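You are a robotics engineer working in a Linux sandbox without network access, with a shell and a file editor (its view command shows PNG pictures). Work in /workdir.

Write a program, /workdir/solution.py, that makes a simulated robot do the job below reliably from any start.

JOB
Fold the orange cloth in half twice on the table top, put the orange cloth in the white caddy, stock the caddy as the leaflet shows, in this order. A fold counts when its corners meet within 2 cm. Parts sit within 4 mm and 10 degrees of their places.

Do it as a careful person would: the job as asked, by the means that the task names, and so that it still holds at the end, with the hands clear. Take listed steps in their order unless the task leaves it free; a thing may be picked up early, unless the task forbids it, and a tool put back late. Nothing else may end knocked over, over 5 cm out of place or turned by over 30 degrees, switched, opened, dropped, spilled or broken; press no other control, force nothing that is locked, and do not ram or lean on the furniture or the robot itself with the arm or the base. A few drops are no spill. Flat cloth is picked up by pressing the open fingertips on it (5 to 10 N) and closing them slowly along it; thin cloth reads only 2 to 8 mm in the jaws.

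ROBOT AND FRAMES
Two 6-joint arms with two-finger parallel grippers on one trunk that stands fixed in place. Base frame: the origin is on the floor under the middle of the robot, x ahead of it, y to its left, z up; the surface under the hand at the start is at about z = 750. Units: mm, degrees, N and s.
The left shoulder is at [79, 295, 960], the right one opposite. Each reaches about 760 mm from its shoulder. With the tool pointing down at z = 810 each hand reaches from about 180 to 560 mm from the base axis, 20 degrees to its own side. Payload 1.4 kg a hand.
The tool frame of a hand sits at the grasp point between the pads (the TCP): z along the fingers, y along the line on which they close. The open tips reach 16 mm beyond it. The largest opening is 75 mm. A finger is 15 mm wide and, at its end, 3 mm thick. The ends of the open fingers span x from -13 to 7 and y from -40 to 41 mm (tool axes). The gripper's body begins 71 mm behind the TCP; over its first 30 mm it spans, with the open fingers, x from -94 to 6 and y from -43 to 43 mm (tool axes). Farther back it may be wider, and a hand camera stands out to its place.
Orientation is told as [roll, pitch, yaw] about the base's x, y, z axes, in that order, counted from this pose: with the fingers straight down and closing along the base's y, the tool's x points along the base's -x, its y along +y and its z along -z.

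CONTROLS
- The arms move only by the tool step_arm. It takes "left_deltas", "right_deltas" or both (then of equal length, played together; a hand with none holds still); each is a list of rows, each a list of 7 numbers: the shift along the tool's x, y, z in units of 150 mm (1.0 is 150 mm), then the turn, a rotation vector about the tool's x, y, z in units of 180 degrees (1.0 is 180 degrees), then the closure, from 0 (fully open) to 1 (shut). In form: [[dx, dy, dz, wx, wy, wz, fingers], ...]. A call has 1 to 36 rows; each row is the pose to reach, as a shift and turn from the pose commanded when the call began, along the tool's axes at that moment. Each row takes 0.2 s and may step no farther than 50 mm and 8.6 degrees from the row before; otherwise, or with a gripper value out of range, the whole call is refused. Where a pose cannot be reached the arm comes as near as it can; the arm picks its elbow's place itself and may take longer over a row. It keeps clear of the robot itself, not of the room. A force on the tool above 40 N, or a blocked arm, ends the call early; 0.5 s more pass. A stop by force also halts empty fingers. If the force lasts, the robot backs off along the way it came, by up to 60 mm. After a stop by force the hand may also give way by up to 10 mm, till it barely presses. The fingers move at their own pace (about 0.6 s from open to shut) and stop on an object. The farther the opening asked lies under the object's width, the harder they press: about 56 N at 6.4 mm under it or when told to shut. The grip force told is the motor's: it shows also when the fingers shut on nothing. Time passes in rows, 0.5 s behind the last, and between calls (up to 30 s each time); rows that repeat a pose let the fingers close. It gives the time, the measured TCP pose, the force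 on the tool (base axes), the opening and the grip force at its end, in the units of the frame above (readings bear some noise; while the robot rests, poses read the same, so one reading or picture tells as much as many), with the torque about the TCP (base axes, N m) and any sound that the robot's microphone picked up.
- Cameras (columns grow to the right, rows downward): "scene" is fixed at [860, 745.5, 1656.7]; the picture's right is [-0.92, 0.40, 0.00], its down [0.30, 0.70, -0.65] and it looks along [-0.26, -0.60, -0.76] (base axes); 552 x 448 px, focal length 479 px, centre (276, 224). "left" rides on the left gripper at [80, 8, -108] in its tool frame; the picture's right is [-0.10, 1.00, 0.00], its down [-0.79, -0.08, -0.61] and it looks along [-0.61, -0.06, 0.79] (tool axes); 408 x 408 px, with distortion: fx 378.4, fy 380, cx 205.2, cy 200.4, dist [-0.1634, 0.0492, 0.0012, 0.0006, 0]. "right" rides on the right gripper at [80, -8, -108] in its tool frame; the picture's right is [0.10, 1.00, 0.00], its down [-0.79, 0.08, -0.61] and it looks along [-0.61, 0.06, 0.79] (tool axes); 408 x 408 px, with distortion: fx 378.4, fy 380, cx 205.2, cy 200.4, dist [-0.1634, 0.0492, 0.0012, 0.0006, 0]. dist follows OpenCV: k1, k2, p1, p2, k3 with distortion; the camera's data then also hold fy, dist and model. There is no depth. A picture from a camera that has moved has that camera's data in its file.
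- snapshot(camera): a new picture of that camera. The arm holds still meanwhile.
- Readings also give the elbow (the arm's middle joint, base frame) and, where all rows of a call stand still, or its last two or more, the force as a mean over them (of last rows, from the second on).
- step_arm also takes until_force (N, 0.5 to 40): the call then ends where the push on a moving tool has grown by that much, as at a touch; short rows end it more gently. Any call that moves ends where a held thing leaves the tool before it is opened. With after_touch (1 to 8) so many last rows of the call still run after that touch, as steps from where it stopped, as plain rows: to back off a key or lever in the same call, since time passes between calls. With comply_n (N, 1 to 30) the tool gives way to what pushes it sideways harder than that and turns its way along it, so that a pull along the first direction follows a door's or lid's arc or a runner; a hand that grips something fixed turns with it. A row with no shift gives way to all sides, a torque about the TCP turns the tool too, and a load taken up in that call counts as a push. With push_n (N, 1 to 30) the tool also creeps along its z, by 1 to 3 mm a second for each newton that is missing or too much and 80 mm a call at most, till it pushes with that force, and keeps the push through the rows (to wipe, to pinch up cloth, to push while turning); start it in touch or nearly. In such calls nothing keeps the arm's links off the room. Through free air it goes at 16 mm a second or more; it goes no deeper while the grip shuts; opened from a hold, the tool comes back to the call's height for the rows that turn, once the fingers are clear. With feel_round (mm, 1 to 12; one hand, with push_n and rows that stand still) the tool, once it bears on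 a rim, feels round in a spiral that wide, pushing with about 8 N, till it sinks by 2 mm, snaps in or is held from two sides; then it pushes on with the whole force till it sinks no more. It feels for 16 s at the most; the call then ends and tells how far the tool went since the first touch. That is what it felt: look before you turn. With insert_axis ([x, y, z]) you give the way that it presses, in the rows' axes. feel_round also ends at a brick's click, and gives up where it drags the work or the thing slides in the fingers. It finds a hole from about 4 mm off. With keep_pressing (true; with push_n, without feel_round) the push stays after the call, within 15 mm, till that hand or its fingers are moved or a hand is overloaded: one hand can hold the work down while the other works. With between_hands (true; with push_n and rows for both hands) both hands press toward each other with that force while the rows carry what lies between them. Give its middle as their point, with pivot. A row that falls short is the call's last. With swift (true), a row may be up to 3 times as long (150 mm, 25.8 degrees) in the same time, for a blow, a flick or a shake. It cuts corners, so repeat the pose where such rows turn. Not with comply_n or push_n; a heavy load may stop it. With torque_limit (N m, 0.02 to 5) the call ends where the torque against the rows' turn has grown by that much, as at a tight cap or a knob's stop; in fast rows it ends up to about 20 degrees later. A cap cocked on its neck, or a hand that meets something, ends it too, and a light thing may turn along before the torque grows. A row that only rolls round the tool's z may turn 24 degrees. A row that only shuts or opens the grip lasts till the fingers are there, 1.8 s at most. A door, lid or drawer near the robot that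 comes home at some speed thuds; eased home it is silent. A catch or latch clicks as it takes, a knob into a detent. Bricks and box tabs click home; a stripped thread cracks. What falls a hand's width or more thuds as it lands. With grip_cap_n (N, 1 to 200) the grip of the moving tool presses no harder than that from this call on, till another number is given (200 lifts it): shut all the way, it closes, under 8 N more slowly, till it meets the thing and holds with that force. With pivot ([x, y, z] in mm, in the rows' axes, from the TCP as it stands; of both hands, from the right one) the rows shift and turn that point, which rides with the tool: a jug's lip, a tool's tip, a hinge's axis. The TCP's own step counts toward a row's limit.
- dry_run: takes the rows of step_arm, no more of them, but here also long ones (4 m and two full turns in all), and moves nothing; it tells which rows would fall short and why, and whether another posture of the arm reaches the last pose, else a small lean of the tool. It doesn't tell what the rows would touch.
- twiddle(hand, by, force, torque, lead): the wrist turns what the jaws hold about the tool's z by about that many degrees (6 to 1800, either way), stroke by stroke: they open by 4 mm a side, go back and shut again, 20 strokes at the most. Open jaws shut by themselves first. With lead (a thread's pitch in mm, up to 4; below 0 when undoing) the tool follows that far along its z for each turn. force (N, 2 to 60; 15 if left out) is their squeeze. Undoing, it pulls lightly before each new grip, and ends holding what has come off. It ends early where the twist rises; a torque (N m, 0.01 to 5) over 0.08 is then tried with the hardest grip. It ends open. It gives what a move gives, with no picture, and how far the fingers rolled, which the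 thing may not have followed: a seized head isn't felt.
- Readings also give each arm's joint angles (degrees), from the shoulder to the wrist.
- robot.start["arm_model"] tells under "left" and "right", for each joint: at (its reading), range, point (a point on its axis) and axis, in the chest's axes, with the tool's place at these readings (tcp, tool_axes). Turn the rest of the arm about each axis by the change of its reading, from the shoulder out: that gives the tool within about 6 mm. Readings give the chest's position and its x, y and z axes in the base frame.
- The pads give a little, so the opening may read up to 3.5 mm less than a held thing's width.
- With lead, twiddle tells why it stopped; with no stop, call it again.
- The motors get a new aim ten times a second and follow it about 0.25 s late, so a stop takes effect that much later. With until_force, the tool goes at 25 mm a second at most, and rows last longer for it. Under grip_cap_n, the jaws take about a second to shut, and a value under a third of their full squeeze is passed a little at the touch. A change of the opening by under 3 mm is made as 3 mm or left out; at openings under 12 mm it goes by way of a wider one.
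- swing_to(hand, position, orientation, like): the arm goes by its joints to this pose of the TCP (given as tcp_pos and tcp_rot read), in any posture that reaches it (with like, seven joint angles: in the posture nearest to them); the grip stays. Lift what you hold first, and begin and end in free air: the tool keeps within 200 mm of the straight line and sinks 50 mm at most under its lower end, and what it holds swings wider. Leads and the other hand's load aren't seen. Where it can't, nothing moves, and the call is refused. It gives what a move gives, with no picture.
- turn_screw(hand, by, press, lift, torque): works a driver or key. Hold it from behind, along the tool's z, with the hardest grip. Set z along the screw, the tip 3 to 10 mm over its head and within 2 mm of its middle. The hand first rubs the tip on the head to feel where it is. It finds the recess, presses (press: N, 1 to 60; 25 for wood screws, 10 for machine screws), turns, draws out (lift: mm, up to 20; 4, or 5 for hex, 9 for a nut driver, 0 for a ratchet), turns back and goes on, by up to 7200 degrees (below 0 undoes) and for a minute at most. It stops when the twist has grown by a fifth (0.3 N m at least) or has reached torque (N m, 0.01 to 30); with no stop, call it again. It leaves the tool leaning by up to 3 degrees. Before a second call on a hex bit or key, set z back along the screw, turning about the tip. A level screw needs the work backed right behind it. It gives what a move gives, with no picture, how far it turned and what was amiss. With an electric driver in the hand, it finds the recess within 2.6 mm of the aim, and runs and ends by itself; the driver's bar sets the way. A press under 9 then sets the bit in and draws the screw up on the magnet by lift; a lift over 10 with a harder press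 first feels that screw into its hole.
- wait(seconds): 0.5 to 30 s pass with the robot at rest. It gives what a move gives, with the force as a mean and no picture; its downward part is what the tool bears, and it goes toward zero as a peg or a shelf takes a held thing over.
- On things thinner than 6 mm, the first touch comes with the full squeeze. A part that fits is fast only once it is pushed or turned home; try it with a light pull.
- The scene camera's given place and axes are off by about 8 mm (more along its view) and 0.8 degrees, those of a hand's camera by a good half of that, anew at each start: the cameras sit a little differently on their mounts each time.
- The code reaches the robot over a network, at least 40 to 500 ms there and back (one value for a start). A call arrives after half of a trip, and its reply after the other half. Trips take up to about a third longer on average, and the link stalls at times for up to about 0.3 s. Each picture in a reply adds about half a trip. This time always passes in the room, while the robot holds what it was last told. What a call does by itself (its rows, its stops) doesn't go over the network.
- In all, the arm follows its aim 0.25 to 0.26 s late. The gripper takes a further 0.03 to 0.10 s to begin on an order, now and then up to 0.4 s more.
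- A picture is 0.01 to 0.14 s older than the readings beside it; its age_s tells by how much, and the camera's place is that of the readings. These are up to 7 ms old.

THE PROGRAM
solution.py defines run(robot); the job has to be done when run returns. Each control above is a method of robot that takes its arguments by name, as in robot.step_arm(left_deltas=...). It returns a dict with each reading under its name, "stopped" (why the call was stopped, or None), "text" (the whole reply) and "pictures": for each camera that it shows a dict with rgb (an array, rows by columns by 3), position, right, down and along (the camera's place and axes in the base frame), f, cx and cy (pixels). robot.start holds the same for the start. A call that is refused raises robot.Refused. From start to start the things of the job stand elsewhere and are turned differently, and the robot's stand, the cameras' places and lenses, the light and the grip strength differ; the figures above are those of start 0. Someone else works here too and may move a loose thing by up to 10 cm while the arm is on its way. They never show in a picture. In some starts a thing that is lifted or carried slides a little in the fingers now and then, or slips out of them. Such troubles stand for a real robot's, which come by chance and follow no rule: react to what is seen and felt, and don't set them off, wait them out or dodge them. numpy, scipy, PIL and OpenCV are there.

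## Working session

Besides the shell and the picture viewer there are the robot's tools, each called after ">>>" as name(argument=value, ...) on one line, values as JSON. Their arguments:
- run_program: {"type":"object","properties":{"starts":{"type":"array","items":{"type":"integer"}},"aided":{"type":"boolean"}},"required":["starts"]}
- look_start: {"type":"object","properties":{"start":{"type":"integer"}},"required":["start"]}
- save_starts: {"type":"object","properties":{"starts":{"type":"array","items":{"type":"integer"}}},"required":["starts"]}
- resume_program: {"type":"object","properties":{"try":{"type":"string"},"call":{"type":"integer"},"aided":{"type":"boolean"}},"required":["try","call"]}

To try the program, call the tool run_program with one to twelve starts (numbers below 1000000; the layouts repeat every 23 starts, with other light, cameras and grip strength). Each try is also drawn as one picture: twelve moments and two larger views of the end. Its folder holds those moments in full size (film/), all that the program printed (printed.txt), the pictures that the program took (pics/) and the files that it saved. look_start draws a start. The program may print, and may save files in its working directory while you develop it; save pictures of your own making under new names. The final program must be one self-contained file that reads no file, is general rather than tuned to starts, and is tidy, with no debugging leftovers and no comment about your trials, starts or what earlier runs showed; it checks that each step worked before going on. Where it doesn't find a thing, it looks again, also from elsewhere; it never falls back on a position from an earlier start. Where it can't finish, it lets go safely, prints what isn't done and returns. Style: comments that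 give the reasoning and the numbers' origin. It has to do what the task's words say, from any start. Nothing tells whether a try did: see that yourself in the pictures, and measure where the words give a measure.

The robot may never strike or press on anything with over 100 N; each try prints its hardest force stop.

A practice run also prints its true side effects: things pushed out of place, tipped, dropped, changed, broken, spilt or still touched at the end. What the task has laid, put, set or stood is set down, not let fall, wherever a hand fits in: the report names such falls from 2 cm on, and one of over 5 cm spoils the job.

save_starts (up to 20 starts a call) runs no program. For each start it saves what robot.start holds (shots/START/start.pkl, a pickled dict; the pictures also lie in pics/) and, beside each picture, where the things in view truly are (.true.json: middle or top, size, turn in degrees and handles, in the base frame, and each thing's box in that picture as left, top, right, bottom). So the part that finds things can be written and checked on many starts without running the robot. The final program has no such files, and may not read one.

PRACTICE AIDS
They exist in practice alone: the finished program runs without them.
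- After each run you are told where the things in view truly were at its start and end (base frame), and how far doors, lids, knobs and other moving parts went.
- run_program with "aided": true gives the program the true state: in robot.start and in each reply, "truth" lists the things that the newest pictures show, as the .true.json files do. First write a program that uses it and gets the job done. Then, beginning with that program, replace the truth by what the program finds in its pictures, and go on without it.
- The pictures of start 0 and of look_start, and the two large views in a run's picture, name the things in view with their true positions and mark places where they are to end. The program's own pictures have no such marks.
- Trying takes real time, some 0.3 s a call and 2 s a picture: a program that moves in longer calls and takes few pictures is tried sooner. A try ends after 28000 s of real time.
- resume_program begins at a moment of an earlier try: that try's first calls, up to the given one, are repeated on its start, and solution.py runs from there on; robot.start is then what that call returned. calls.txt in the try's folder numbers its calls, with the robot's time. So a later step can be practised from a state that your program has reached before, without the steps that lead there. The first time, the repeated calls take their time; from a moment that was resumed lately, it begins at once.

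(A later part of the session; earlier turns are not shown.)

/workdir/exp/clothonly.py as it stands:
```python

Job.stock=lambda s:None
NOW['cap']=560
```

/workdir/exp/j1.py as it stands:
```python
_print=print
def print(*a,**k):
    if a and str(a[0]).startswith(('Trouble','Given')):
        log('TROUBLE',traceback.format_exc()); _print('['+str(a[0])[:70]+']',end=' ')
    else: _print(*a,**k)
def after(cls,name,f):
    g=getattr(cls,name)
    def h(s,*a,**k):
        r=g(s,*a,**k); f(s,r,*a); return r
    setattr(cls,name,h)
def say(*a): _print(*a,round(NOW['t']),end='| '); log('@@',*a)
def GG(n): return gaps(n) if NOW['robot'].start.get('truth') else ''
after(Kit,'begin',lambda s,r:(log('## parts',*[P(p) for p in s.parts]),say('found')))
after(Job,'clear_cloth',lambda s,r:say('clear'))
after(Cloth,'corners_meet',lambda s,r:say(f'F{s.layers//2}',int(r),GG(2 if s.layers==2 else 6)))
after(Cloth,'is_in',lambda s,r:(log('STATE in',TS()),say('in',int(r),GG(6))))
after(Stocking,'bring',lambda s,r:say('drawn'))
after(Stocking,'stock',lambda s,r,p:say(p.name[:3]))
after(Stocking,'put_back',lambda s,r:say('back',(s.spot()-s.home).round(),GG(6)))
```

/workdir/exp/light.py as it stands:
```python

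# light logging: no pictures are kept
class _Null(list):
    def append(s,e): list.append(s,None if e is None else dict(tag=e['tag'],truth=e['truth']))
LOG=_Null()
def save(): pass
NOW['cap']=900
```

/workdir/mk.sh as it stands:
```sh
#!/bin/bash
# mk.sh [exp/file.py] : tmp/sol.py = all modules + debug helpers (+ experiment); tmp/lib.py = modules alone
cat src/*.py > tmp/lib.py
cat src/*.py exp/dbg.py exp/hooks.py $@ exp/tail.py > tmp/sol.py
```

```bash
cd /workdir; sed -i "s/after(Cloth,'corners_meet',lambda s,r:/after(Cloth,'corners_meet',lambda s,r,*a:/" exp/j1.py; grep -c TROUBLE runs/068*/log.txt; for s in 2675 2684 2686 2681; do echo == $s; grep -E "##|@@|TROUBLE|STATE" runs/068_start$s/log.txt | grep -v -E "choose|check|in_hand" | cut -c1-190 | head -50; done
```

```text
runs/068_start2670/log.txt:0
runs/068_start2671/log.txt:0
runs/068_start2672/log.txt:0
runs/068_start2674/log.txt:0
runs/068_start2675/log.txt:0
runs/068_start2677/log.txt:0
runs/068_start2678/log.txt:0
runs/068_start2681/log.txt:0
runs/068_start2684/log.txt:0
runs/068_start2686/log.txt:0
runs/068_start2688/log.txt:0
runs/068_start2689/log.txt:0
== 2675
  51.4 c22 ## parts (array([588.1, 103.2,  15.5]), array([-0.9, -0.5,  0. ])) (array([523.5, 131.5,   6. ]), array([0., 0., 1.])) (array([525.3,  67. ,   6. ]), array([0., 0., 1.])) (array([
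  51.4 c22 @@ found
  51.4 c22 ## plan water bottle ('right', 13, array([-3.,  0., 56.]), array([669.8, 209.8,   0. ])) 0.6s
  84.2 c38 @@ clear
  84.2 c38 ## plan_turn 22.0 9.0 -1 left [45. 10.  1.] [ 50. -10.  -1.] 2.6s
  84.2 c38 ## plan_turn 22.0 1.2 1 left [ 40. -10.  -1.] [70. 10.  1.] 2.6s
 100.7 c43 ## measure [155.3  39.  405.2  30.1] T 153,38,4 402,29,3 395,274,3 180,278,3 0.2s
 110.5 c46 ## has_moved False 0.0s
 110.5 c47 ## has_moved False 0.0s
 124.3 c53 ## drag [193.9  69.6 368.8  63.4] [179.5  16.  354.5  16. ] 0.4s
 135.8 c58 ## measure [145.8 -14.8 397.2  -0.1] T 144,-15,1 393,-3,3 377,241,3 143,225,3 0.2s
 146.0 c61 ## has_moved False 0.0s
 146.0 c62 ## has_moved False 0.0s
 161.8 c70 ## drag [181.7  19.3 357.6  29.6] [179.8  16.  356.   16. ] 0.3s
 171.7 c73 ## measure [148.6 -16.7 397.3  -7.2] T 146,-17,-2 395,-10,3 379,236,3 143,225,3 0.1s
 183.1 c76 ## has_moved False 0.0s
 183.1 c77 ## has_moved False 0.0s
 201.6 c87 ## drag [184.7  16.7 358.8  23.3] [179.3  16.  353.6  16. ] 0.4s
 212.2 c90 ## measure [146.3 -17.  393.3 -15.7] T 142,-16,-3 390,-17,-1 385,228,3 144,224,3 0.1s
 222.7 c95 ## has_moved False 0.0s
 233.4 c99 ## scoop True [('l', -1, array([ 40., -10.,   1.]), 2.3, array([162.8,  -3.4,   5.8]), array([-20.3, -14.4])), ('r', 1, array([ 40., -40.,   1.]), 2.7, array([368.8,  -1. ,  11.2]
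 233.4 c100 STATE scooped 27 T 144,-12,16 388,-9,23 386,225,3 145,224,3
 249.0 c105 ## rim_below 221 T 141,86,86 389,87,88 384,14,9 143,19,3 0.0s
 249.0 c106 ## rim_below 272 T 141,86,86 389,87,88 384,14,9 143,19,3 0.0s
 249.0 c106 ## seek {-1: array([143.6,  18.4]), 1: array([384.3,  11.1])} 0.2s
 255.2 c109 STATE laid [(([165.1,  35.8,  10.2]), ([-20.3, -14.4]), ([ 26.6, -10.1,   1. ])), (([355.7,  36.1,  18. ]), ([ 24.4, -14.9]), ([ 27.2, -41.3,   1. ]))] 30 T 145,29,22 377,32,29 3
 259.5 c111 STATE free 31 T 143,20,9 383,13,12 385,5,7 141,21,3
 259.5 c111 ## lay {-1: array([145.6,  15.4]), 1: array([386.2,  15.1])} 0.2s
 271.2 c115 ## measure [144.3  24.9 386.2   6.6] T 143,20,9 383,13,12 385,5,7 141,21,3 0.2s
== 2684
  56.8 c24 ## parts (array([574.7, 171.2,   0. ]), array([0., 0., 1.])) (array([437.6, 149.6,  18. ]), array([0.7, 0.7, 0. ])) (array([476.9,  58.3,   3. ]), array([0., 0., 1.])) (array([496
  56.8 c24 @@ found
  56.8 c24 ## plan refill bottle None 0.1s
  56.8 c24 ## plan refill bottle None 0.0s
  56.8 c24 ## plan refill bottle None 0.1s
  56.8 c24 ## plan refill bottle ('left', 50, array([-0., -6., 57.]), array([520.3, 119.6,   6. ])) 0.3s
  56.8 c24 ## plan refill bottle ('left', -45, array([-1., -6., 58.]), array([520.3, 119.6,   6. ])) 0.2s
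  56.8 c24 ## plan refill bottle ('right', 50, array([-0., -6., 57.]), array([630.4, 230.2,   0. ])) 0.8s
  56.8 c24 ## plan refill bottle ('left', -45, array([-1., -6., 58.]), array([520.3, 119.6,   6. ])) 1.0s
  56.8 c24 ## plan refill bottle ('left', -45, array([-0., -6., 58.]), array([520.3, 119.6,   6. ])) 0.7s
  56.8 c24 ## plan refill bottle None 0.4s
  56.8 c24 ## plan refill bottle None 0.3s
  56.8 c24 ## plan refill bottle None 0.7s
  56.8 c24 ## plan refill bottle None 0.3s
  56.8 c24 ## plan refill bottle None 0.0s
  56.8 c24 ## plan refill bottle ('right', 90, array([-2., -8., 14.]), array([373. , 141.4,  20. ])) 1.0s
  56.8 c24 ## plan refill bottle ('right', 90, array([-2., -8., 14.]), array([373. , 141.4,  20. ])) 1.0s
  86.8 c37 ## plan refill bottle ('left', 50, array([-0., -6., 57.]), array([520.3, 119.6,   6. ])) 0.3s
 122.7 c54 ## plan water bottle ('right', 13, array([-3.,  0., 56.]), array([660. , 210.3,   0. ])) 0.4s
 156.3 c70 @@ clear
 156.3 c70 ## plan_turn 40.0 142.1 -1 left [40. 10.  1.] [ 40. -10.  -1.] 2.3s
 156.3 c70 ## plan_turn 40.0 13.8 1 left [ 30. -10.  -1.] [55. 10.  1.] 2.4s
 168.1 c73 ## measure [147.1  33.9 394.4  32.9] T 147,34,4 395,34,3 381,280,3 165,277,3 0.1s
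 176.1 c76 ## has_moved False 0.0s
 176.1 c77 ## has_moved False 0.0s
 188.5 c83 ## drag [184.3  65.8 357.4  65.1] [179.1  16.  352.2  16. ] 0.4s
 194.6 c86 ## measure [141.5 -16.6 389.3 -15.9] T 141,-15,-2 390,-15,1 383,231,3 147,227,3 0.1s
 217.9 c94 ## scoop True [('l', -1, array([35.,  0.,  1.]), 2.3, array([162.3,  -0.5,  10.4]), array([-20.7, -16.1])), ('r', 1, array([ 25., -20.,   1.]), 2.9, array([366.3,  -3. ,  10.1]), 
 217.9 c95 STATE scooped 24 T 144,-9,24 387,-8,22 383,229,3 148,227,3
 232.4 c100 ## rim_below 264 T 142,83,83 388,79,84 375,6,10 134,27,3 0.0s
 232.4 c101 ## rim_below 276 T 142,83,83 388,79,84 375,6,10 134,27,3 0.0s
 232.4 c101 ## seek {-1: array([133.3,  28.1]), 1: array([374.3,   4.2])} 0.3s
 239.4 c104 STATE laid [(([159.1,  50.4,   9.6]), ([-20.7, -16.1]), ([16.2,  1.3,  1. ])), (([352.5,  28.2,  12.7]), ([ 23.4, -12.6]), ([ 34.4, -21.1,   1. ]))] 27 T 140,47,25 373,22,23 375,
 243.8 c106 STATE free 28 T 129,45,11 373,13,12 375,5,8 133,30,3
 243.8 c106 ## lay {-1: array([137.3,  28. ]), 1: array([378.3,   8.2])} 0.4s
 257.3 c111 ## measure [134.7  28.2 373.4   5.6] T 129,45,11 373,13,12 375,5,8 133,30,3 0.2s
== 2686
  55.2 c22 ## parts (array([550. , 139.1,   6. ]), array([0., 0., 1.])) (array([455.9,  57.4,   5.4]), array([0., 0., 1.])) (array([518.3,  66.7,   6. ]), array([0., 0., 1.])) (array([451. ,
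  55.2 c22 @@ found
  55.2 c22 ## plan refill bottle ('right', 13, array([-3.,  0., 56.]), array([659.9, 209.7,   0. ])) 0.3s
  87.0 c37 ## plan water bottle ('right', 13, array([-3.,  0., 56.]), array([639.8, 159.9,   0. ])) 0.2s
 104.7 c46 ## plan water bottle ('right', 13, array([-3.,  0., 56.]), array([639.8, 159.9,   0. ])) 0.2s
 131.7 c62 @@ clear
 131.7 c62 ## plan_turn 40.0 376.8 -1 left [50. 10.  1.] [ 30. -10.  -1.] 2.2s
 131.7 c62 ## plan_turn 40.0 84.8 1 left [ 30. -10.  -1.] [60. 10.  1.] 2.4s
 143.2 c65 ## measure [145.8   8.8 393.9  20.4] T 154,10,4 402,23,3 374,267,3 159,253,3 0.1s
 152.3 c68 ## has_moved False 0.0s
 152.3 c69 ## has_moved False 0.0s
 170.7 c79 ## drag [181.5  42.5 355.2  50.6] [179.3  16.  353.1  16. ] 0.4s
 183.6 c83 ## measure [147.5 -17.9 393.5   2.9] T 154,-17,-1 402,3,3 378,246,3 143,225,3 0.2s
 192.9 c86 ## has_moved False 0.0s
 192.9 c87 ## has_moved False 0.0s
 206.6 c94 ## drag [181.7  17.1 353.9  31.7] [179.   16.  351.9  16. ] 0.4s
 219.8 c98 ## measure [146.5 -18.4 393.5  -3.5] T 153,-16,-2 400,-4,3 382,239,3 144,224,3 0.1s
 229.2 c101 ## has_moved False 0.0s
 229.2 c102 ## has_moved False 0.0s
 241.5 c108 ## drag [181.7  15.9 354.6  26.2] [179.1  16.1 352.3  16. ] 0.4s
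 254.2 c112 ## measure [146.3 -18.2 390.9 -17.5] T 152,-16,-3 399,-17,-1 389,228,3 150,224,3 0.1s
 278.6 c120 ## scoop True [('l', -1, array([50., 10.,  1.]), 2.6, array([173.3,  -6.1,   4.9]), array([-28.8, -11.1])), ('r', 1, array([ 25., -10.,   1.]), 3.1, array([367.8,  -5.9,  10.3]),
 278.6 c121 STATE scooped 28 T 154,-18,15 395,-12,23 391,226,3 151,224,3
 293.8 c126 ## rim_below 284 T 153,78,92 395,84,86 390,4,9 150,10,3 0.0s
 293.8 c127 ## rim_below 341 T 153,78,92 395,84,85 390,4,9 150,10,3 0.0s
 293.8 c127 ## seek {-1: array([141.2,   9.2]), 1: array([381.4,   3.7])} 0.2s
 301.1 c130 STATE laid [(([175. ,  22. ,   8.9]), ([-28.8, -11.1]), ([31.4, 11.9,  1. ])), (([361. ,  26.3,  12.6]), ([ 22.6, -11.5]), ([ 14.2, -11.2,   1. ]))] 31 T 154,20,23 388,24,26 391,
 305.6 c132 STATE free 32 T 153,9,9 392,9,13 391,5,8 148,7,3
 305.6 c132 ## lay {-1: array([142.9,   6.2]), 1: array([383.1,   7.7])} 0.7s
 314.9 c135 ## measure [144.4  12.6 385.1  11.5] T 153,9,9 392,9,13 391,5,8 148,7,3 0.1s
== 2681
  49.1 c23 ## parts (array([577.5, 152.2,   6. ]), array([0., 0., 1.])) (array([592.9,  79.9,   6. ]), array([0., 0., 1.])) (array([454.8, 154.4,  18. ]), array([0.1, 1. , 0. ])) (array([516
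  49.1 c23 @@ found
  49.1 c23 ## plan water bottle ('left', 55, array([-0., -7., 57.]), array([509.7, 109.7,   6. ])) 0.4s
  49.1 c23 ## plan water bottle ('left', 55, array([-0., -7., 57.]), array([509.7, 109.7,   6. ])) 0.4s
  67.5 c32 ## plan water bottle ('left', 55, array([-0., -7., 57.]), array([509.7, 109.7,   6. ])) 0.4s
  80.0 c41 ## plan water bottle ('left', 55, array([-0., -7., 57.]), array([509.7, 109.7,   6. ])) 0.3s
  81.9 c43 ## plan water bottle ('left', 55, array([-1., -6., 57.]), array([509.7, 109.7,   6. ])) 0.4s
 104.2 c58 @@ clear
 104.2 c58 ## plan_turn 22.0 23.4 -1 left [40. 40.  1.] [ 45. -40.  -1.] 2.2s
 104.2 c58 ## plan_turn 22.0 36.7 1 left [ 40. -40.  -1.] [70. 40.  1.] 2.2s
 112.1 c60 ## measure [162.6  19.7 412.6  10.1] T 158,20,4 406,11,3 400,257,3 184,261,3 0.1s
 124.2 c63 ## has_moved False 0.0s
 124.2 c64 ## has_moved False 0.0s
 138.4 c73 ## drag [201.3  50.2 376.3  43.5] [179.5  16.  354.6  16. ] 0.4s
 149.3 c76 ## measure [141.6 -16.3 390.  -11.7] T 137,-15,-2 385,-12,2 376,234,3 143,226,3 0.2s
 158.8 c79 ## has_moved False 0.0s
 158.8 c80 ## has_moved False 0.0s
 168.2 c85 ## drag [178.2  16.4 352.1  19.6] [179.3  16.  353.2  16. ] 0.4s
 177.5 c88 ## measure [141.8 -17.  389.9 -11.2] T 137,-15,-3 385,-12,2 376,234,3 143,226,3 0.2s
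 187.0 c91 ## has_moved False 0.0s
 187.0 c92 ## has_moved False 0.0s
 195.2 c96 ## drag [178.3  16.  352.   19.9] [179.2  16.1 352.9  16. ] 0.4s
 204.5 c99 ## measure [142.1 -17.  391.  -11.2] T 137,-15,-3 385,-12,2 376,234,3 143,226,3 0.1s
 214.5 c104 ## has_moved False 0.0s
 227.6 c108 ## scoop True [('l', -1, array([40.,  0.,  1.]), 2.6, array([158.8,  -0.9,   6.7]), array([-20.4, -16.5])), ('r', 1, array([ 30., -40.,   1.]), 2.9, array([369.4,   1.5,   5.2]),
 227.6 c109 STATE scooped 28 T 141,-13,21 374,-9,23 389,215,3 148,225,3
 241.1 c114 ## rim_below 228 T 140,84,91 373,85,95 401,32,9 162,7,3 0.0s
 241.1 c115 ## rim_below 225 T 140,84,90 373,85,95 401,32,9 162,7,3 0.0s
 243.2 c117 ## rim_below 234 T 160,70,85 386,90,92 401,32,9 162,7,3 0.0s
 243.2 c118 ## rim_below 281 T 160,71,85 385,90,93 401,32,9 162,7,3 0.0s
 243.2 c118 ## seek {1: array([402.4,  26.2]), -1: array([162.1,   7. ])} 0.3s
 247.9 c121 STATE laid [(([179.6,  28.4,  10.3]), ([-20.4, -16.5]), ([26.6, -0.3,  1. ])), (([380.5,  54.5,  11.4]), ([ 21.5, -13.2]), ([ 26.9, -39.9,   1. ]))] 33 T 159,21,26 387,46,31 402,
 251.7 c123 STATE free 34 T 160,9,10 400,35,17 401,33,8 160,9,3
 251.7 c123 ## lay {-1: array([160.7,   4. ]), 1: array([401. ,  31.8])} 0.3s
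 264.8 c128 ## measure [158.9  14.1 403.   36.7] T 160,9,10 400,35,17 401,33,8 160,9,3 0.2s
```

```bash
cd /workdir; grep -n "corners_meet" exp/j1.py; ./mk.sh exp/j1.py exp/light.py exp/clothonly.py; cp tmp/sol.py solution.py; python -c "
import ast;ast.parse(open('solution.py').read())"
```

```text
15:after(Cloth,'corners_meet',lambda s,r,*a:say(f'F{s.layers//2}',int(r),GG(2 if s.layers==2 else 6)))
```

>>> run_program(starts=[2693,2694,2695,2697,2698,2700,2701,2704,2707,2709,2711,2712], aided=true)

```text
start 2693: the program ran to its end; ended at 300 s after 139 calls; force stops 0; side effects: none; picture: runs/069_start2693/film.png
truly, at the start (base frame, mm): orange cloth middle [500.0, 116.0, 754.0], its own corners [[505.0, 290.0, 754.0], [326.0, 118.0, 753.0], [507.0, -48.0, 753.0], [660.0, 104.0, 753.0]], 97% lying open; white caddy top [723.0, 281.0, 754.0], turned -135.0 degrees; sealed blue spray middle [324.0, -83.0, 814.0], turned -50.0 degrees; small refill bottle middle [266.0, -46.0, 800.0], turned -121.0 degrees; small water bottle middle [306.0, -7.0, 800.0], turned -50.0 degrees; orange funnel middle [310.0, 51.0, 781.0], turned 35.0 degrees; neck brush middle [368.0, -138.0, 812.0], turned -50.0 degrees; kit board middle [354.0, -64.0, 769.0], turned -140.0 degrees; wiping cloth middle [429.0, -272.0, 760.0], its own corners [[439.0, -219.0, 753.0], [548.0, -248.0, 753.0], [481.0, -316.0, 760.0], [297.0, -264.0, 767.0]], 65% lying open; sponge middle [580.0, -99.0, 766.0]; small funnel middle [665.0, -7.0, 784.0], turned -45.0 degrees; label middle [635.0, -262.0, 751.0], turned -45.0 degrees; label middle [659.0, -238.0, 751.0], turned -45.0 degrees; black spray button middle [740.0, -101.0, 863.0], slid to -0.0 (shut 0.0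, open 6.0); bottle carton lid middle [569.0, -457.0, 878.0], turned to -0.0 degrees (shut 0.0, open 150.0); label backing card middle [665.0, -268.0, 750.0], turned -45.0 degrees
truly, at the end (base frame, mm): orange cloth middle [719.0, 290.0, 768.0], its own corners [[727.0, 368.0, 762.0], [725.0, 373.0, 768.0], [721.0, 372.0, 773.0], [721.0, 369.0, 757.0]], 25% lying open; white caddy top [723.0, 281.0, 754.0], turned -135.0 degrees; sealed blue spray middle [324.0, -83.0, 814.0], turned -50.0 degrees; small refill bottle middle [266.0, -46.0, 800.0], turned -121.0 degrees; small water bottle middle [306.0, -7.0, 800.0], turned -50.0 degrees; orange funnel middle [310.0, 51.0, 781.0], turned 35.0 degrees; neck brush middle [368.0, -138.0, 812.0], turned -50.0 degrees; bottle carton lid middle [569.0, -457.0, 878.0], turned to -0.0 degrees (shut 0.0, open 150.0); wiping cloth middle [429.0, -272.0, 760.0], its own corners [[439.0, -219.0, 753.0], [548.0, -248.0, 753.0], [481.0, -316.0, 760.0], [297.0, -264.0, 767.0]], 65% lying open; bottle carton middle [576.0, -449.0, 814.0], turned -45.0 degrees
truly, parts that move: black spray button slides from 0 (shut) to 6 (open) mm: -0 at the start, -0 to -0 on the way, -0 at the end; bottle carton lid turns from 0 (shut) to 150 (open) degrees: -0 at the start, -0 to -0 on the way, -0 at the end; white spray button slides from 0 (shut) to 6 (open) mm: -0 at the start, -0 to -0 on the way, -0 at the end
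found 45| clear 45| s 2.4 2.6 F1 1 [5, 7] 178| s 4.4 F2 1 [1, 6, 5, 2, 1, 5] 246| s 8.8 in 1 [6, 4, 5, 3, 7, 6] 297| Not done: spray in its hole, refill bottle in its hole, water bottle in its hole, funnel in its hole, brush in its hole

start 2694: the program ran to its end; ended at 279 s after 135 calls; force stops 0; side effects: none; picture: runs/069_start2694/film.png
truly, at the start (base frame, mm): orange cloth middle [499.0, -54.0, 754.0], its own corners [[489.0, 120.0, 754.0], [325.0, -67.0, 753.0], [520.0, -217.0, 753.0], [659.0, -52.0, 753.0]], 98% lying open; white caddy top [723.0, 139.0, 754.0], turned -135.0 degrees; sealed blue spray middle [354.0, -176.0, 814.0], turned -60.0 degrees; small refill bottle middle [260.0, -170.0, 800.0], turned -151.0 degrees; small water bottle middle [335.0, -119.0, 800.0], turned 18.0 degrees; orange funnel middle [386.0, -241.0, 787.0], turned -60.0 degrees; neck brush middle [329.0, -274.0, 812.0], turned -60.0 degrees; kit board middle [330.0, -199.0, 769.0], turned -150.0 degrees; wiping cloth middle [429.0, -414.0, 760.0], its own corners [[439.0, -360.0, 753.0], [548.0, -390.0, 753.0], [480.0, -458.0, 760.0], [297.0, -405.0, 767.0]], 65% lying open; sponge middle [580.0, -240.0, 766.0]; small funnel middle [665.0, -148.0, 784.0], turned -45.0 degrees
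truly, at the end (base frame, mm): orange cloth middle [722.0, 158.0, 768.0], its own corners [[728.0, 230.0, 762.0], [717.0, 240.0, 765.0], [720.0, 240.0, 772.0], [719.0, 236.0, 757.0]], 26% lying open; white caddy top [723.0, 139.0, 754.0], turned -135.0 degrees; sealed blue spray middle [354.0, -176.0, 814.0], turned -60.0 degrees; small refill bottle middle [260.0, -170.0, 800.0], turned -151.0 degrees; small water bottle middle [335.0, -119.0, 800.0], turned 18.0 degrees; orange funnel middle [386.0, -241.0, 787.0], turned -60.0 degrees; neck brush middle [329.0, -274.0, 812.0], turned -60.0 degrees; wiping cloth middle [429.0, -414.0, 760.0], its own corners [[439.0, -360.0, 753.0], [548.0, -390.0, 753.0], [480.0, -458.0, 760.0], [297.0, -405.0, 767.0]], 65% lying open; kit board middle [330.0, -199.0, 769.0], turned -150.0 degrees; bottle carton lid middle [569.0, -598.0, 878.0], turned to -0.0 degrees (shut 0.0, open 150.0); bottle carton middle [576.0, -590.0, 814.0], turned -45.0 degrees
truly, parts that move: bottle carton lid turns from 0 (shut) to 150 (open) degrees: -0 at the start, -0 to -0 on the way, -0 at the end; black spray button slides from 0 (shut) to 6 (open) mm: -0 at the start, -0 to -0 on the way, -0 at the end; white spray button slides from 0 (shut) to 6 (open) mm: -0 at the start, -0 to -0 on the way, -0 at the end
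found 45| clear 45| s 2.6 2.0 F1 1 [3, 10] 166| s 4.6 F2 1 [2, 7, 15, 8, 8, 15] 241| s 9.3 in 1 [11, 3, 15, 4, 13, 4] 276| Not done: spray in its hole, refill bottle in its hole, water bottle in its hole, funnel in its hole, brush in its hole

start 2695: the program ran to its end; ended at 386 s after 187 calls; force stops 0; side effects: none; picture: runs/069_start2695/film.png
truly, at the start (base frame, mm): orange cloth middle [479.0, -26.0, 754.0], its own corners [[483.0, 149.0, 754.0], [305.0, -25.0, 753.0], [487.0, -190.0, 753.0], [639.0, -37.0, 753.0]], 97% lying open; white caddy top [688.0, 175.0, 754.0], turned -135.0 degrees; sealed blue spray middle [271.0, -231.0, 814.0], turned -171.0 degrees; small refill bottle middle [380.0, -70.0, 771.0], turned 67.0 degrees; small water bottle middle [293.0, -160.0, 800.0], turned -35.0 degrees; orange funnel middle [374.0, -209.0, 787.0], turned -44.0 degrees; neck brush middle [328.0, -257.0, 812.0], turned -44.0 degrees; kit board middle [308.0, -184.0, 769.0], turned -134.0 degrees; wiping cloth middle [394.0, -378.0, 760.0], its own corners [[404.0, -325.0, 753.0], [512.0, -355.0, 753.0], [445.0, -422.0, 760.0], [262.0, -370.0, 767.0]], 65% lying open; sponge middle [544.0, -205.0, 766.0]; small funnel middle [629.0, -113.0, 784.0], turned -45.0 degrees; dust cap middle [705.0, -207.0, 862.0], turned -5.0 degrees; black spray button middle [705.0, -207.0, 863.0], slid to -0.0 (shut 0.0, open 6.0); sprayer middle [705.0, -207.0, 806.0], turned -5.0 degrees; label backing card middle [629.0, -375.0, 750.0], turned -45.0 degrees; spray bottle middle [705.0, -207.0, 798.0], turned -5.0 degrees
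truly, at the end (base frame, mm): orange cloth middle [685.0, 193.0, 767.0], its own corners [[691.0, 273.0, 763.0], [688.0, 279.0, 768.0], [675.0, 272.0, 774.0], [691.0, 273.0, 757.0]], 27% lying open; white caddy top [688.0, 175.0, 754.0], turned -135.0 degrees; sealed blue spray middle [271.0, -231.0, 814.0], turned -171.0 degrees; small refill bottle middle [224.0, -216.0, 794.0], turned -102.0 degrees; small water bottle middle [293.0, -160.0, 800.0], turned -35.0 degrees; orange funnel middle [374.0, -209.0, 787.0], turned -44.0 degrees; neck brush middle [328.0, -257.0, 812.0], turned -44.0 degrees; wiping cloth middle [394.0, -378.0, 760.0], its own corners [[404.0, -325.0, 753.0], [512.0, -355.0, 753.0], [445.0, -422.0, 760.0], [262.0, -370.0, 767.0]], 65% lying open; bottle carton lid middle [533.0, -563.0, 878.0], turned to -0.0 degrees (shut 0.0, open 150.0); kit board middle [308.0, -184.0, 769.0], turned -134.0 degrees; bottle carton middle [541.0, -555.0, 814.0], turned -45.0 degrees
truly, parts that move: black spray button slides from 0 (shut) to 6 (open) mm: -0 at the start, -0 to -0 on the way, -0 at the end; bottle carton lid turns from 0 (shut) to 150 (open) degrees: -0 at the start, -0 to -0 on the way, -0 at the end
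found 45| clear 80| s 2.4 3.2 F1 1 [5, 6] 252| s 75.1 s 4.6 F2 1 [4, 6, 6, 11, 8, 10] 336| s 8.9 in 1 [0, 15, 7, 16, 16, 7] 383| Not done: spray in its hole, refill bottle in its hole, water bottle in its hole, funnel in its hole, brush in its hole

start 2697: the program ran to its end; ended at 350 s after 147 calls; force stops 0; side effects: none; picture: runs/069_start2697/film.png
truly, at the start (base frame, mm): orange cloth middle [478.0, -71.0, 754.0], its own corners [[350.0, 47.0, 754.0], [361.0, -201.0, 753.0], [605.0, -175.0, 753.0], [592.0, 41.0, 753.0]], 98% lying open; white caddy top [513.0, 210.0, 754.0], turned -90.0 degrees; sealed blue spray middle [421.0, -174.0, 770.0], turned -22.0 degrees; small refill bottle middle [478.0, -268.0, 800.0], turned 135.0 degrees; small water bottle middle [395.0, -330.0, 800.0], turned -136.0 degrees; orange funnel middle [543.0, -312.0, 787.0], turned -12.0 degrees; neck brush middle [529.0, -376.0, 812.0], turned -12.0 degrees; kit board middle [474.0, -325.0, 769.0], turned -102.0 degrees; white caddy middle [541.0, 210.0, 768.0], turned -90.0 degrees
truly, at the end (base frame, mm): orange cloth middle [500.0, 216.0, 768.0], its own corners [[439.0, 279.0, 763.0], [469.0, 281.0, 769.0], [470.0, 272.0, 775.0], [431.0, 274.0, 757.0]], 27% lying open; white caddy top [513.0, 210.0, 754.0], turned -90.0 degrees; sealed blue spray middle [419.0, -420.0, 808.0], turned -161.0 degrees; small refill bottle middle [478.0, -268.0, 800.0], turned 135.0 degrees; small water bottle middle [395.0, -330.0, 800.0], turned -136.0 degrees; orange funnel middle [543.0, -312.0, 787.0], turned -12.0 degrees; neck brush middle [529.0, -376.0, 812.0], turned -12.0 degrees; kit board middle [474.0, -325.0, 769.0], turned -102.0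 degrees
truly, parts that move: black spray button slides from 0 (shut) to 6 (open) mm: -0 at the start, -0 to -0 on the way, -0 at the end
found 54| clear 90| s 2.4 2.1 F1 1 [2, 5] 189| s 5.7 F2 1 [1, 11, 8, 18, 17, 9] 269| s 10.8 in 1 [9, 9, 30, 39, 32, 39] 345| Not done: spray in its hole, refill bottle in its hole, water bottle in its hole, funnel in its hole, brush in its hole

start 2698: the program ran to its end; ended at 389 s after 157 calls; force stops 0; side effects: none; picture: runs/069_start2698/film.png
truly, at the start (base frame, mm): orange cloth middle [549.0, 127.0, 754.0], its own corners [[557.0, 301.0, 754.0], [375.0, 132.0, 753.0], [553.0, -37.0, 753.0], [708.0, 112.0, 753.0]], 98% lying open; table top top [920.0, 72.0, 750.0], turned -45.0 degrees; white caddy top [759.0, 316.0, 754.0], turned -135.0 degrees; sealed blue spray middle [251.0, -78.0, 766.0], turned 121.0 degrees; small refill bottle middle [365.0, -24.0, 800.0], turned 66.0 degrees; small water bottle middle [318.0, 21.0, 800.0], turned 43.0 degrees; orange funnel middle [461.0, -35.0, 787.0], turned 46.0 degrees; neck brush middle [389.0, -107.0, 812.0], turned -59.0 degrees; bottle carton lid middle [604.0, -421.0, 878.0], turned to -0.0 degrees (shut 0.0, open 150.0); wiping cloth middle [465.0, -237.0, 760.0], its own corners [[475.0, -183.0, 753.0], [583.0, -213.0, 753.0], [516.0, -281.0, 760.0], [332.0, -229.0, 767.0]], 65% lying open; kit board middle [388.0, -32.0, 769.0], turned -149.0 degrees; bottle carton middle [612.0, -413.0, 814.0], turned -45.0 degrees
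truly, at the end (base frame, mm): orange cloth middle [738.0, 314.0, 767.0], its own corners [[742.0, 393.0, 762.0], [735.0, 399.0, 767.0], [732.0, 393.0, 773.0], [738.0, 391.0, 757.0]], 26% lying open; table top top [920.0, 72.0, 750.0], turned -45.0 degrees; white caddy top [759.0, 316.0, 754.0], turned -135.0 degrees; sealed blue spray middle [251.0, -78.0, 766.0], turned 121.0 degrees; small refill bottle middle [365.0, -24.0, 800.0], turned 66.0 degrees; small water bottle middle [315.0, -182.0, 794.0], turned 43.0 degrees; orange funnel middle [461.0, -35.0, 787.0], turned 46.0 degrees; neck brush middle [389.0, -107.0, 812.0], turned -59.0 degrees; bottle carton lid middle [604.0, -421.0, 878.0], turned to -0.0 degrees (shut 0.0, open 150.0); wiping cloth middle [465.0, -237.0, 760.0], its own corners [[475.0, -183.0, 753.0], [583.0, -213.0, 753.0], [516.0, -281.0, 760.0], [332.0, -229.0, 767.0]], 65% lying open; bottle carton middle [612.0, -413.0, 814.0], turned -45.0 degrees
truly, parts that move: bottle carton lid turns from 0 (shut) to 150 (open) degrees: -0 at the start, -0 to -0 on the way, -0 at the end; black spray button slides from 0 (shut) to 6 (open) mm: -0 at the start, -0 to -0 on the way, -0 at the end; white spray button slides from 0 (shut) to 6 (open) mm: -0 at the start, -0 to -0 on the way, -0 at the end
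found 57| clear 88| s 2.5 2.5 F1 1 [2, 4] 234| s 6.0 F2 1 [1, 12, 9, 3, 4, 9] 319| s 8.8 in 1 [4, 7, 9, 6, 10, 9] 384| Not done: spray in its hole, refill bottle in its hole, water bottle in its hole, funnel in its hole, brush in its hole

start 2700: the program ran to its end; ended at 277 s after 132 calls; force stops 0; side effects: none; picture: runs/069_start2700/film.png
truly, at the start (base frame, mm): orange cloth middle [517.0, 28.0, 754.0], its own corners [[529.0, 202.0, 754.0], [343.0, 37.0, 753.0], [517.0, -136.0, 753.0], [676.0, 10.0, 753.0]], 98% lying open; table top top [885.0, -34.0, 750.0], turned -45.0 degrees; white caddy top [723.0, 210.0, 754.0], turned -135.0 degrees; sealed blue spray middle [203.0, -200.0, 765.0], turned -42.0 degrees; small refill bottle middle [307.0, -188.0, 800.0], turned -32.0 degrees; small water bottle middle [320.0, -59.0, 800.0], turned -45.0 degrees; orange funnel middle [456.0, -165.0, 781.0], turned 49.0 degrees; neck brush middle [353.0, -209.0, 812.0], turned -45.0 degrees; kit board middle [334.0, -136.0, 769.0], turned -135.0 degrees; wiping cloth middle [429.0, -343.0, 760.0], its own corners [[439.0, -290.0, 753.0], [548.0, -319.0, 753.0], [480.0, -387.0, 760.0], [297.0, -335.0, 767.0]], 65% lying open; sponge middle [580.0, -170.0, 766.0]; label middle [635.0, -333.0, 751.0], turned -45.0 degrees; label middle [659.0, -309.0, 751.0], turned -45.0 degrees; small funnel middle [665.0, -78.0, 784.0], turned -45.0 degrees; bottle carton lid middle [569.0, -527.0, 878.0], turned to -0.0 degrees (shut 0.0, open 150.0); dust cap middle [740.0, -172.0, 862.0], turned -5.0 degrees
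truly, at the end (base frame, mm): orange cloth middle [717.0, 220.0, 768.0], its own corners [[728.0, 297.0, 762.0], [721.0, 301.0, 767.0], [725.0, 301.0, 772.0], [719.0, 299.0, 757.0]], 25% lying open; white caddy top [723.0, 210.0, 754.0], turned -135.0 degrees; sealed blue spray middle [203.0, -200.0, 765.0], turned -42.0 degrees; small refill bottle middle [307.0, -188.0, 800.0], turned -32.0 degrees; small water bottle middle [320.0, -59.0, 800.0], turned -45.0 degrees; orange funnel middle [456.0, -165.0, 781.0], turned 49.0 degrees; neck brush middle [353.0, -209.0, 812.0], turned -45.0 degrees; wiping cloth middle [429.0, -343.0, 760.0], its own corners [[439.0, -290.0, 753.0], [548.0, -319.0, 753.0], [480.0, -387.0, 760.0], [297.0, -335.0, 767.0]], 65% lying open; bottle carton lid middle [569.0, -527.0, 878.0], turned to -0.0 degrees (shut 0.0, open 150.0); bottle carton middle [576.0, -520.0, 814.0], turned -45.0 degrees; kit board middle [334.0, -136.0, 769.0], turned -135.0 degrees
truly, parts that move: bottle carton lid turns from 0 (shut) to 150 (open) degrees: -0 at the start, -0 to -0 on the way, -0 at the end; black spray button slides from 0 (shut) to 6 (open) mm: -0 at the start, -0 to -0 on the way, -0 at the end; white spray button slides from 0 (shut) to 6 (open) mm: -0 at the start, -0 to -0 on the way, -0 at the end
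found 43| clear 43| s 2.3 2.5 F1 1 [4, 11] 168| s 4.5 F2 1 [3, 9, 6, 5, 3, 5] 239| s 8.8 in 1 [9, 4, 8, 6, 5, 3] 274| Not done: spray in its hole, refill bottle in its hole, water bottle in its hole, funnel in its hole, brush in its hole

start 2701: the program ran to its end; ended at 308 s after 150 calls; force stops 0; side effects: none; picture: runs/069_start2701/film.png
truly, at the start (base frame, mm): orange cloth middle [516.0, 102.0, 754.0], its own corners [[509.0, 276.0, 754.0], [342.0, 92.0, 753.0], [534.0, -61.0, 753.0], [676.0, 101.0, 753.0]], 97% lying open; white caddy top [723.0, 281.0, 754.0], turned -135.0 degrees; sealed blue spray middle [275.0, -187.0, 765.0], turned -35.0 degrees; small refill bottle middle [409.0, 40.0, 771.0], turned -29.0 degrees; small water bottle middle [253.0, -29.0, 800.0], turned 119.0 degrees; orange funnel middle [412.0, -81.0, 787.0], turned -35.0 degrees; neck brush middle [375.0, -135.0, 812.0], turned -35.0 degrees; kit board middle [343.0, -66.0, 769.0], turned -125.0 degrees; wiping cloth middle [429.0, -272.0, 760.0], its own corners [[439.0, -219.0, 753.0], [548.0, -249.0, 753.0], [480.0, -316.0, 760.0], [297.0, -264.0, 767.0]], 65% lying open; sponge middle [580.0, -99.0, 766.0]; label middle [635.0, -263.0, 751.0], turned -45.0 degrees; small funnel middle [665.0, -7.0, 784.0], turned -45.0 degrees; label middle [659.0, -239.0, 751.0], turned -45.0 degrees; bottle carton lid middle [569.0, -457.0, 878.0], turned to -0.0 degrees (shut 0.0, open 150.0); label backing card middle [665.0, -269.0, 750.0], turned -45.0 degrees; black spray button middle [740.0, -101.0, 863.0], slid to -0.0 (shut 0.0, open 6.0)
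truly, at the end (base frame, mm): orange cloth middle [723.0, 287.0, 772.0], its own corners [[729.0, 366.0, 766.0], [736.0, 362.0, 769.0], [723.0, 362.0, 784.0], [701.0, 354.0, 757.0]], 24% lying open; white caddy top [723.0, 281.0, 754.0], turned -135.0 degrees; sealed blue spray middle [275.0, -187.0, 765.0], turned -35.0 degrees; small refill bottle middle [340.0, -34.0, 800.0], turned 153.0 degrees; small water bottle middle [253.0, -29.0, 800.0], turned 119.0 degrees; orange funnel middle [412.0, -81.0, 787.0], turned -35.0 degrees; neck brush middle [375.0, -135.0, 812.0], turned -35.0 degrees; bottle carton lid middle [569.0, -457.0, 878.0], turned to -0.0 degrees (shut 0.0, open 150.0); wiping cloth middle [429.0, -272.0, 760.0], its own corners [[439.0, -219.0, 753.0], [548.0, -249.0, 753.0], [480.0, -316.0, 760.0], [297.0, -264.0, 767.0]], 65% lying open; bottle carton middle [576.0, -449.0, 814.0], turned -45.0 degrees
truly, parts that move: bottle carton lid turns from 0 (shut) to 150 (open) degrees: -0 at the start, -0 to -0 on the way, -0 at the end; black spray button slides from 0 (shut) to 6 (open) mm: -0 at the start, -0 to -0 on the way, -0 at the end; white spray button slides from 0 (shut) to 6 (open) mm: -0 at the start, -0 to -0 on the way, -0 at the end
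found 42| clear 70| s 2.3 2.6 F1 1 [4, 10] 182| s 5.9 F2 1 [4, 4, 7, 10, 9, 7] 256| s 8.3 in 1 [30, 13, 8, 23, 7, 36] 304| Not done: spray in its hole, refill bottle in its hole, water bottle in its hole, funnel in its hole, brush in its hole

start 2704: the program ran to its end; ended at 338 s after 167 calls; force stops 0; side effects: none; picture: runs/069_start2704/film.png
truly, at the start (base frame, mm): orange cloth middle [431.0, 324.0, 754.0], its own corners [[313.0, 452.0, 754.0], [304.0, 204.0, 753.0], [550.0, 210.0, 753.0], [554.0, 426.0, 753.0]], 97% lying open; white caddy top [463.0, 610.0, 754.0], turned -90.0 degrees; sealed blue spray middle [443.0, 43.0, 814.0], turned -4.0 degrees; small refill bottle middle [372.0, 26.0, 800.0], turned 86.0 degrees; small water bottle middle [452.0, 207.0, 771.0], turned 172.0 degrees; orange funnel middle [518.0, 102.0, 787.0], turned -4.0 degrees; neck brush middle [512.0, 36.0, 812.0], turned -4.0 degrees; small funnel middle [625.0, 365.0, 784.0], turned 0.0 degrees; kit board middle [451.0, 79.0, 769.0], turned -94.0 degrees; sponge middle [630.0, 240.0, 766.0]; white caddy middle [491.0, 610.0, 768.0], turned -90.0 degrees; sprayer middle [745.0, 352.0, 806.0], turned 40.0 degrees
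truly, at the end (base frame, mm): orange cloth middle [455.0, 606.0, 769.0], its own corners [[399.0, 664.0, 762.0], [401.0, 668.0, 768.0], [395.0, 659.0, 772.0], [398.0, 663.0, 757.0]], 26% lying open; white caddy top [463.0, 610.0, 754.0], turned -90.0 degrees; sealed blue spray middle [443.0, 43.0, 814.0], turned -4.0 degrees; small refill bottle middle [372.0, 26.0, 800.0], turned 86.0 degrees; small water bottle middle [389.0, 110.0, 800.0], turned 64.0 degrees; orange funnel middle [518.0, 102.0, 787.0], turned -4.0 degrees; neck brush middle [512.0, 36.0, 812.0], turned -4.0 degrees; white caddy middle [491.0, 610.0, 768.0], turned -90.0 degrees
truly, parts that move: black spray button slides from 0 (shut) to 6 (open) mm: -0 at the start, -0 to -0 on the way, -0 at the end
found 54| clear 78| s 2.7 3.4 F1 1 [3, 5] 209| s 4.4 F2 1 [2, 4, 6, 5, 6, 4] 286| s 8.4 in 1 [1, 11, 4, 5, 6, 6] 336| Not done: spray in its hole, refill bottle in its hole, water bottle in its hole, funnel in its hole, brush in its hole

start 2707: the program ran to its end; ended at 414 s after 162 calls; force stops 0; side effects: none; picture: runs/069_start2707/film.png
truly, at the start (base frame, mm): orange cloth middle [487.0, -78.0, 754.0], its own corners [[488.0, 96.0, 754.0], [312.0, -79.0, 753.0], [496.0, -243.0, 753.0], [647.0, -88.0, 753.0]], 99% lying open; table top top [850.0, -140.0, 750.0], turned -45.0 degrees; white caddy top [688.0, 104.0, 754.0], turned -135.0 degrees; sealed blue spray middle [280.0, -300.0, 814.0], turned 26.0 degrees; small refill bottle middle [399.0, -157.0, 771.0], turned -50.0 degrees; small water bottle middle [271.0, -150.0, 800.0], turned 146.0 degrees; orange funnel middle [370.0, -274.0, 787.0], turned -48.0 degrees; neck brush middle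 [322.0, -318.0, 812.0], turned -48.0 degrees; kit board middle [306.0, -244.0, 769.0], turned -138.0 degrees; wiping cloth middle [394.0, -449.0, 760.0], its own corners [[404.0, -396.0, 753.0], [512.0, -425.0, 753.0], [445.0, -493.0, 760.0], [262.0, -441.0, 767.0]], 65% lying open; sponge middle [544.0, -276.0, 766.0]; label middle [599.0, -439.0, 751.0], turned -45.0 degrees; label middle [623.0, -415.0, 751.0], turned -45.0 degrees; bottle carton lid middle [533.0, -634.0, 878.0], turned to -0.0 degrees (shut 0.0, open 150.0); small funnel middle [629.0, -184.0, 784.0], turned -45.0 degrees; label backing card middle [629.0, -445.0, 750.0], turned -45.0 degrees
truly, at the end (base frame, mm): orange cloth middle [681.0, 116.0, 768.0], its own corners [[688.0, 191.0, 762.0], [681.0, 200.0, 765.0], [675.0, 199.0, 772.0], [667.0, 199.0, 757.0]], 26% lying open; white caddy top [688.0, 104.0, 754.0], turned -135.0 degrees; sealed blue spray middle [280.0, -300.0, 814.0], turned 26.0 degrees; small refill bottle middle [265.0, -231.0, 800.0], turned 105.0 degrees; small water bottle middle [244.0, -390.0, 794.0], turned 146.0 degrees; orange funnel middle [370.0, -274.0, 787.0], turned -48.0 degrees; neck brush middle [322.0, -318.0, 812.0], turned -48.0 degrees; wiping cloth middle [394.0, -449.0, 760.0], its own corners [[404.0, -396.0, 753.0], [512.0, -425.0, 753.0], [445.0, -493.0, 760.0], [262.0, -441.0, 767.0]], 65% lying open; kit board middle [306.0, -244.0, 769.0], turned -138.0 degrees; bottle carton lid middle [533.0, -634.0, 878.0], turned to -0.0 degrees (shut 0.0, open 150.0); bottle carton middle [541.0, -626.0, 814.0], turned -45.0 degrees; sponge middle [544.0, -276.0, 766.0]
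truly, parts that move: bottle carton lid turns from 0 (shut) to 150 (open) degrees: -0 at the start, -0 to -0 on the way, -0 at the end; black spray button slides from 0 (shut) to 6 (open) mm: -0 at the start, -0 to -0 on the way, -0 at the end; white spray button slides from 0 (shut) to 6 (open) mm: -0 at the start, -0 to -0 on the way, -0 at the end
found 61| clear 170| s 2.6 2.9 F1 1 [6, 9] 270| s 4.3 F2 1 [6, 6, 11, 1, 6, 5] 364| s 8.4 in 1 [22, 6, 11, 8, 15, 14] 409| Not done: spray in its hole, refill bottle in its hole, water bottle in its hole, funnel in its hole, brush in its hole

start 2709: the program ran to its end; ended at 421 s after 188 calls; force stops 0; side effects: none; picture: runs/069_start2709/film.png
truly, at the start (base frame, mm): orange cloth middle [474.0, 5.0, 754.0], its own corners [[467.0, 179.0, 754.0], [300.0, -5.0, 753.0], [492.0, -158.0, 753.0], [634.0, 4.0, 753.0]], 98% lying open; table top top [850.0, -70.0, 750.0], turned -45.0 degrees; white caddy top [688.0, 175.0, 754.0], turned -135.0 degrees; sealed blue spray middle [272.0, -198.0, 814.0], turned -25.0 degrees; small refill bottle middle [282.0, -72.0, 800.0], turned 171.0 degrees; small water bottle middle [244.0, -124.0, 800.0], turned 50.0 degrees; orange funnel middle [424.0, -204.0, 781.0], turned -110.0 degrees; neck brush middle [291.0, -240.0, 812.0], turned -53.0 degrees; kit board middle [283.0, -166.0, 769.0], turned -143.0 degrees; wiping cloth middle [394.0, -378.0, 760.0], its own corners [[404.0, -325.0, 753.0], [512.0, -355.0, 753.0], [445.0, -422.0, 760.0], [262.0, -370.0, 767.0]], 65% lying open; sponge middle [544.0, -205.0, 766.0]; small funnel middle [629.0, -113.0, 784.0], turned -45.0 degrees; sprayer middle [705.0, -207.0, 806.0], turned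 -5.0 degrees; label backing card middle [629.0, -375.0, 750.0], turned -45.0 degrees; spray bottle middle [705.0, -207.0, 798.0], turned -5.0 degrees; bottle carton lid middle [533.0, -563.0, 878.0], turned to -0.0 degrees (shut 0.0, open 150.0)
truly, at the end (base frame, mm): orange cloth middle [684.0, 184.0, 768.0], its own corners [[689.0, 258.0, 762.0], [685.0, 270.0, 766.0], [685.0, 268.0, 772.0], [683.0, 261.0, 757.0]], 26% lying open; white caddy top [688.0, 175.0, 754.0], turned -135.0 degrees; sealed blue spray middle [272.0, -198.0, 814.0], turned -25.0 degrees; small refill bottle middle [252.0, -332.0, 794.0], turned -172.0 degrees; small water bottle middle [226.0, -275.0, 794.0], turned 152.0 degrees; orange funnel middle [424.0, -204.0, 781.0], turned -110.0 degrees; neck brush middle [291.0, -240.0, 812.0], turned -53.0 degrees; wiping cloth middle [394.0, -378.0, 760.0], its own corners [[404.0, -325.0, 753.0], [512.0, -355.0, 753.0], [445.0, -422.0, 760.0], [262.0, -370.0, 767.0]], 65% lying open; bottle carton lid middle [533.0, -563.0, 878.0], turned to -0.0 degrees (shut 0.0, open 150.0); kit board middle [283.0, -166.0, 769.0], turned -143.0 degrees; bottle carton middle [541.0, -555.0, 814.0], turned -45.0 degrees
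truly, parts that move: bottle carton lid turns from 0 (shut) to 150 (open) degrees: -0 at the start, -0 to -0 on the way, -0 at the end
found 57| clear 116| s 2.7 2.3 F1 1 [4, 7] 267| s 74.7 s 4.4 F2 1 [4, 10, 10, 11, 10, 7] 357| s 8.9 in 1 [7, 2, 13, 7, 11, 9] 417| Not done: spray in its hole, refill bottle in its hole, water bottle in its hole, funnel in its hole, brush in its hole

start 2711: the program ran to its end; ended at 381 s after 162 calls; force stops 0; side effects: none; picture: runs/069_start2711/film.png
truly, at the start (base frame, mm): orange cloth middle [432.0, 321.0, 754.0], its own corners [[313.0, 448.0, 754.0], [306.0, 200.0, 753.0], [552.0, 209.0, 753.0], [554.0, 424.0, 753.0]], 98% lying open; sealed blue spray middle [426.0, 20.0, 814.0], turned -103.0 degrees; small refill bottle middle [407.0, 204.0, 771.0], turned -168.0 degrees; small water bottle middle [345.0, 113.0, 800.0], turned 118.0 degrees; orange funnel middle [495.0, 113.0, 787.0], turned 9.0 degrees; neck brush middle [505.0, 48.0, 812.0], turned 9.0 degrees; kit board middle [435.0, 75.0, 769.0], turned -81.0 degrees
truly, at the end (base frame, mm): orange cloth middle [452.0, 612.0, 769.0], its own corners [[402.0, 665.0, 762.0], [398.0, 678.0, 763.0], [395.0, 675.0, 769.0], [394.0, 662.0, 757.0]], 26% lying open; white caddy top [463.0, 610.0, 754.0], turned -90.0 degrees; sealed blue spray middle [438.0, -55.0, 766.0], turned -171.0 degrees; small refill bottle middle [343.0, -31.0, 794.0], turned 74.0 degrees; small water bottle middle [398.0, 90.0, 800.0], turned 118.0 degrees; orange funnel middle [495.0, 113.0, 787.0], turned 9.0 degrees; neck brush middle [505.0, 48.0, 812.0], turned 9.0 degrees; white caddy middle [491.0, 610.0, 768.0], turned -90.0 degrees
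truly, parts that move: black spray button slides from 0 (shut) to 6 (open) mm: -0 at the start, -0 to -0 on the way, -0 at the end; white spray button slides from 0 (shut) to 6 (open) mm: -0 at the start, -0 to -0 on the way, -0 at the end
found 62| clear 125| s 2.9 2.9 F1 1 [5, 11] 236| s 4.5 F2 1 [5, 5, 10, 14, 12, 10] 319| s 8.3 in 1 [9, 4, 14, 13, 12, 16] 378| Not done: spray in its hole, refill bottle in its hole, water bottle in its hole, funnel in its hole, brush in its hole

start 2712: the program ran to its end; ended at 376 s after 170 calls; force stops 0; side effects: none; picture: runs/069_start2712/film.png
truly, at the start (base frame, mm): orange cloth middle [438.0, 331.0, 754.0], its own corners [[331.0, 468.0, 754.0], [302.0, 222.0, 753.0], [547.0, 208.0, 753.0], [569.0, 423.0, 753.0]], 98% lying open; table top top [750.0, 552.0, 750.0], turned 0.0 degrees; white caddy top [463.0, 610.0, 754.0], turned -90.0 degrees; sealed blue spray middle [409.0, 36.0, 814.0], turned -172.0 degrees; small refill bottle middle [349.0, -34.0, 768.0], turned -6.0 degrees; small water bottle middle [334.0, 119.0, 800.0], turned 136.0 degrees; orange funnel middle [409.0, 130.0, 787.0], turned -18.0 degrees; neck brush middle [480.0, 51.0, 812.0], turned -1.0 degrees; small funnel middle [625.0, 365.0, 784.0], turned 0.0 degrees; white caddy middle [491.0, 610.0, 768.0], turned -90.0 degrees; kit board middle [415.0, 90.0, 769.0], turned -91.0 degrees; sponge middle [630.0, 240.0, 766.0]; dust cap middle [745.0, 352.0, 862.0], turned 40.0 degrees; black spray button middle [745.0, 352.0, 863.0], slid to -0.0 (shut 0.0, open 6.0); sprayer middle [745.0, 352.0, 806.0], turned 40.0 degrees
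truly, at the end (base frame, mm): orange cloth middle [456.0, 606.0, 768.0], its own corners [[406.0, 666.0, 761.0], [408.0, 675.0, 765.0], [407.0, 670.0, 772.0], [387.0, 653.0, 757.0]], 27% lying open; table top top [750.0, 552.0, 750.0], turned 0.0 degrees; white caddy top [463.0, 610.0, 754.0], turned -90.0 degrees; sealed blue spray middle [409.0, 36.0, 814.0], turned -172.0 degrees; small refill bottle middle [349.0, -34.0, 768.0], turned -6.0 degrees; small water bottle middle [438.0, -52.0, 794.0], turned 85.0 degrees; orange funnel middle [409.0, 130.0, 787.0], turned -18.0 degrees; neck brush middle [480.0, 51.0, 812.0], turned -1.0 degrees; white caddy middle [491.0, 610.0, 768.0], turned -90.0 degrees
truly, parts that move: black spray button slides from 0 (shut) to 6 (open) mm: -0 at the start, -0 to -0 on the way, -0 at the end; white spray button slides from 0 (shut) to 6 (open) mm: -0 at the start, -0 to -0 on the way, -0 at the end; bottle carton lid turns from 0 (shut) to 150 (open) degrees: -0 at the start, -0 to -0 on the way, -0 at the end
found 54| clear 80| s 2.6 3.0 F1 1 [3, 9] 181| s 74.9 s 4.3 F2 1 [4, 10, 6, 19, 15, 10] 320| s 8.2 in 1 [23, 5, 9, 26, 4, 30] 374| Not done: spray in its hole, refill bottle in its hole, water bottle in its hole, funnel in its hole, brush in its hole
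```

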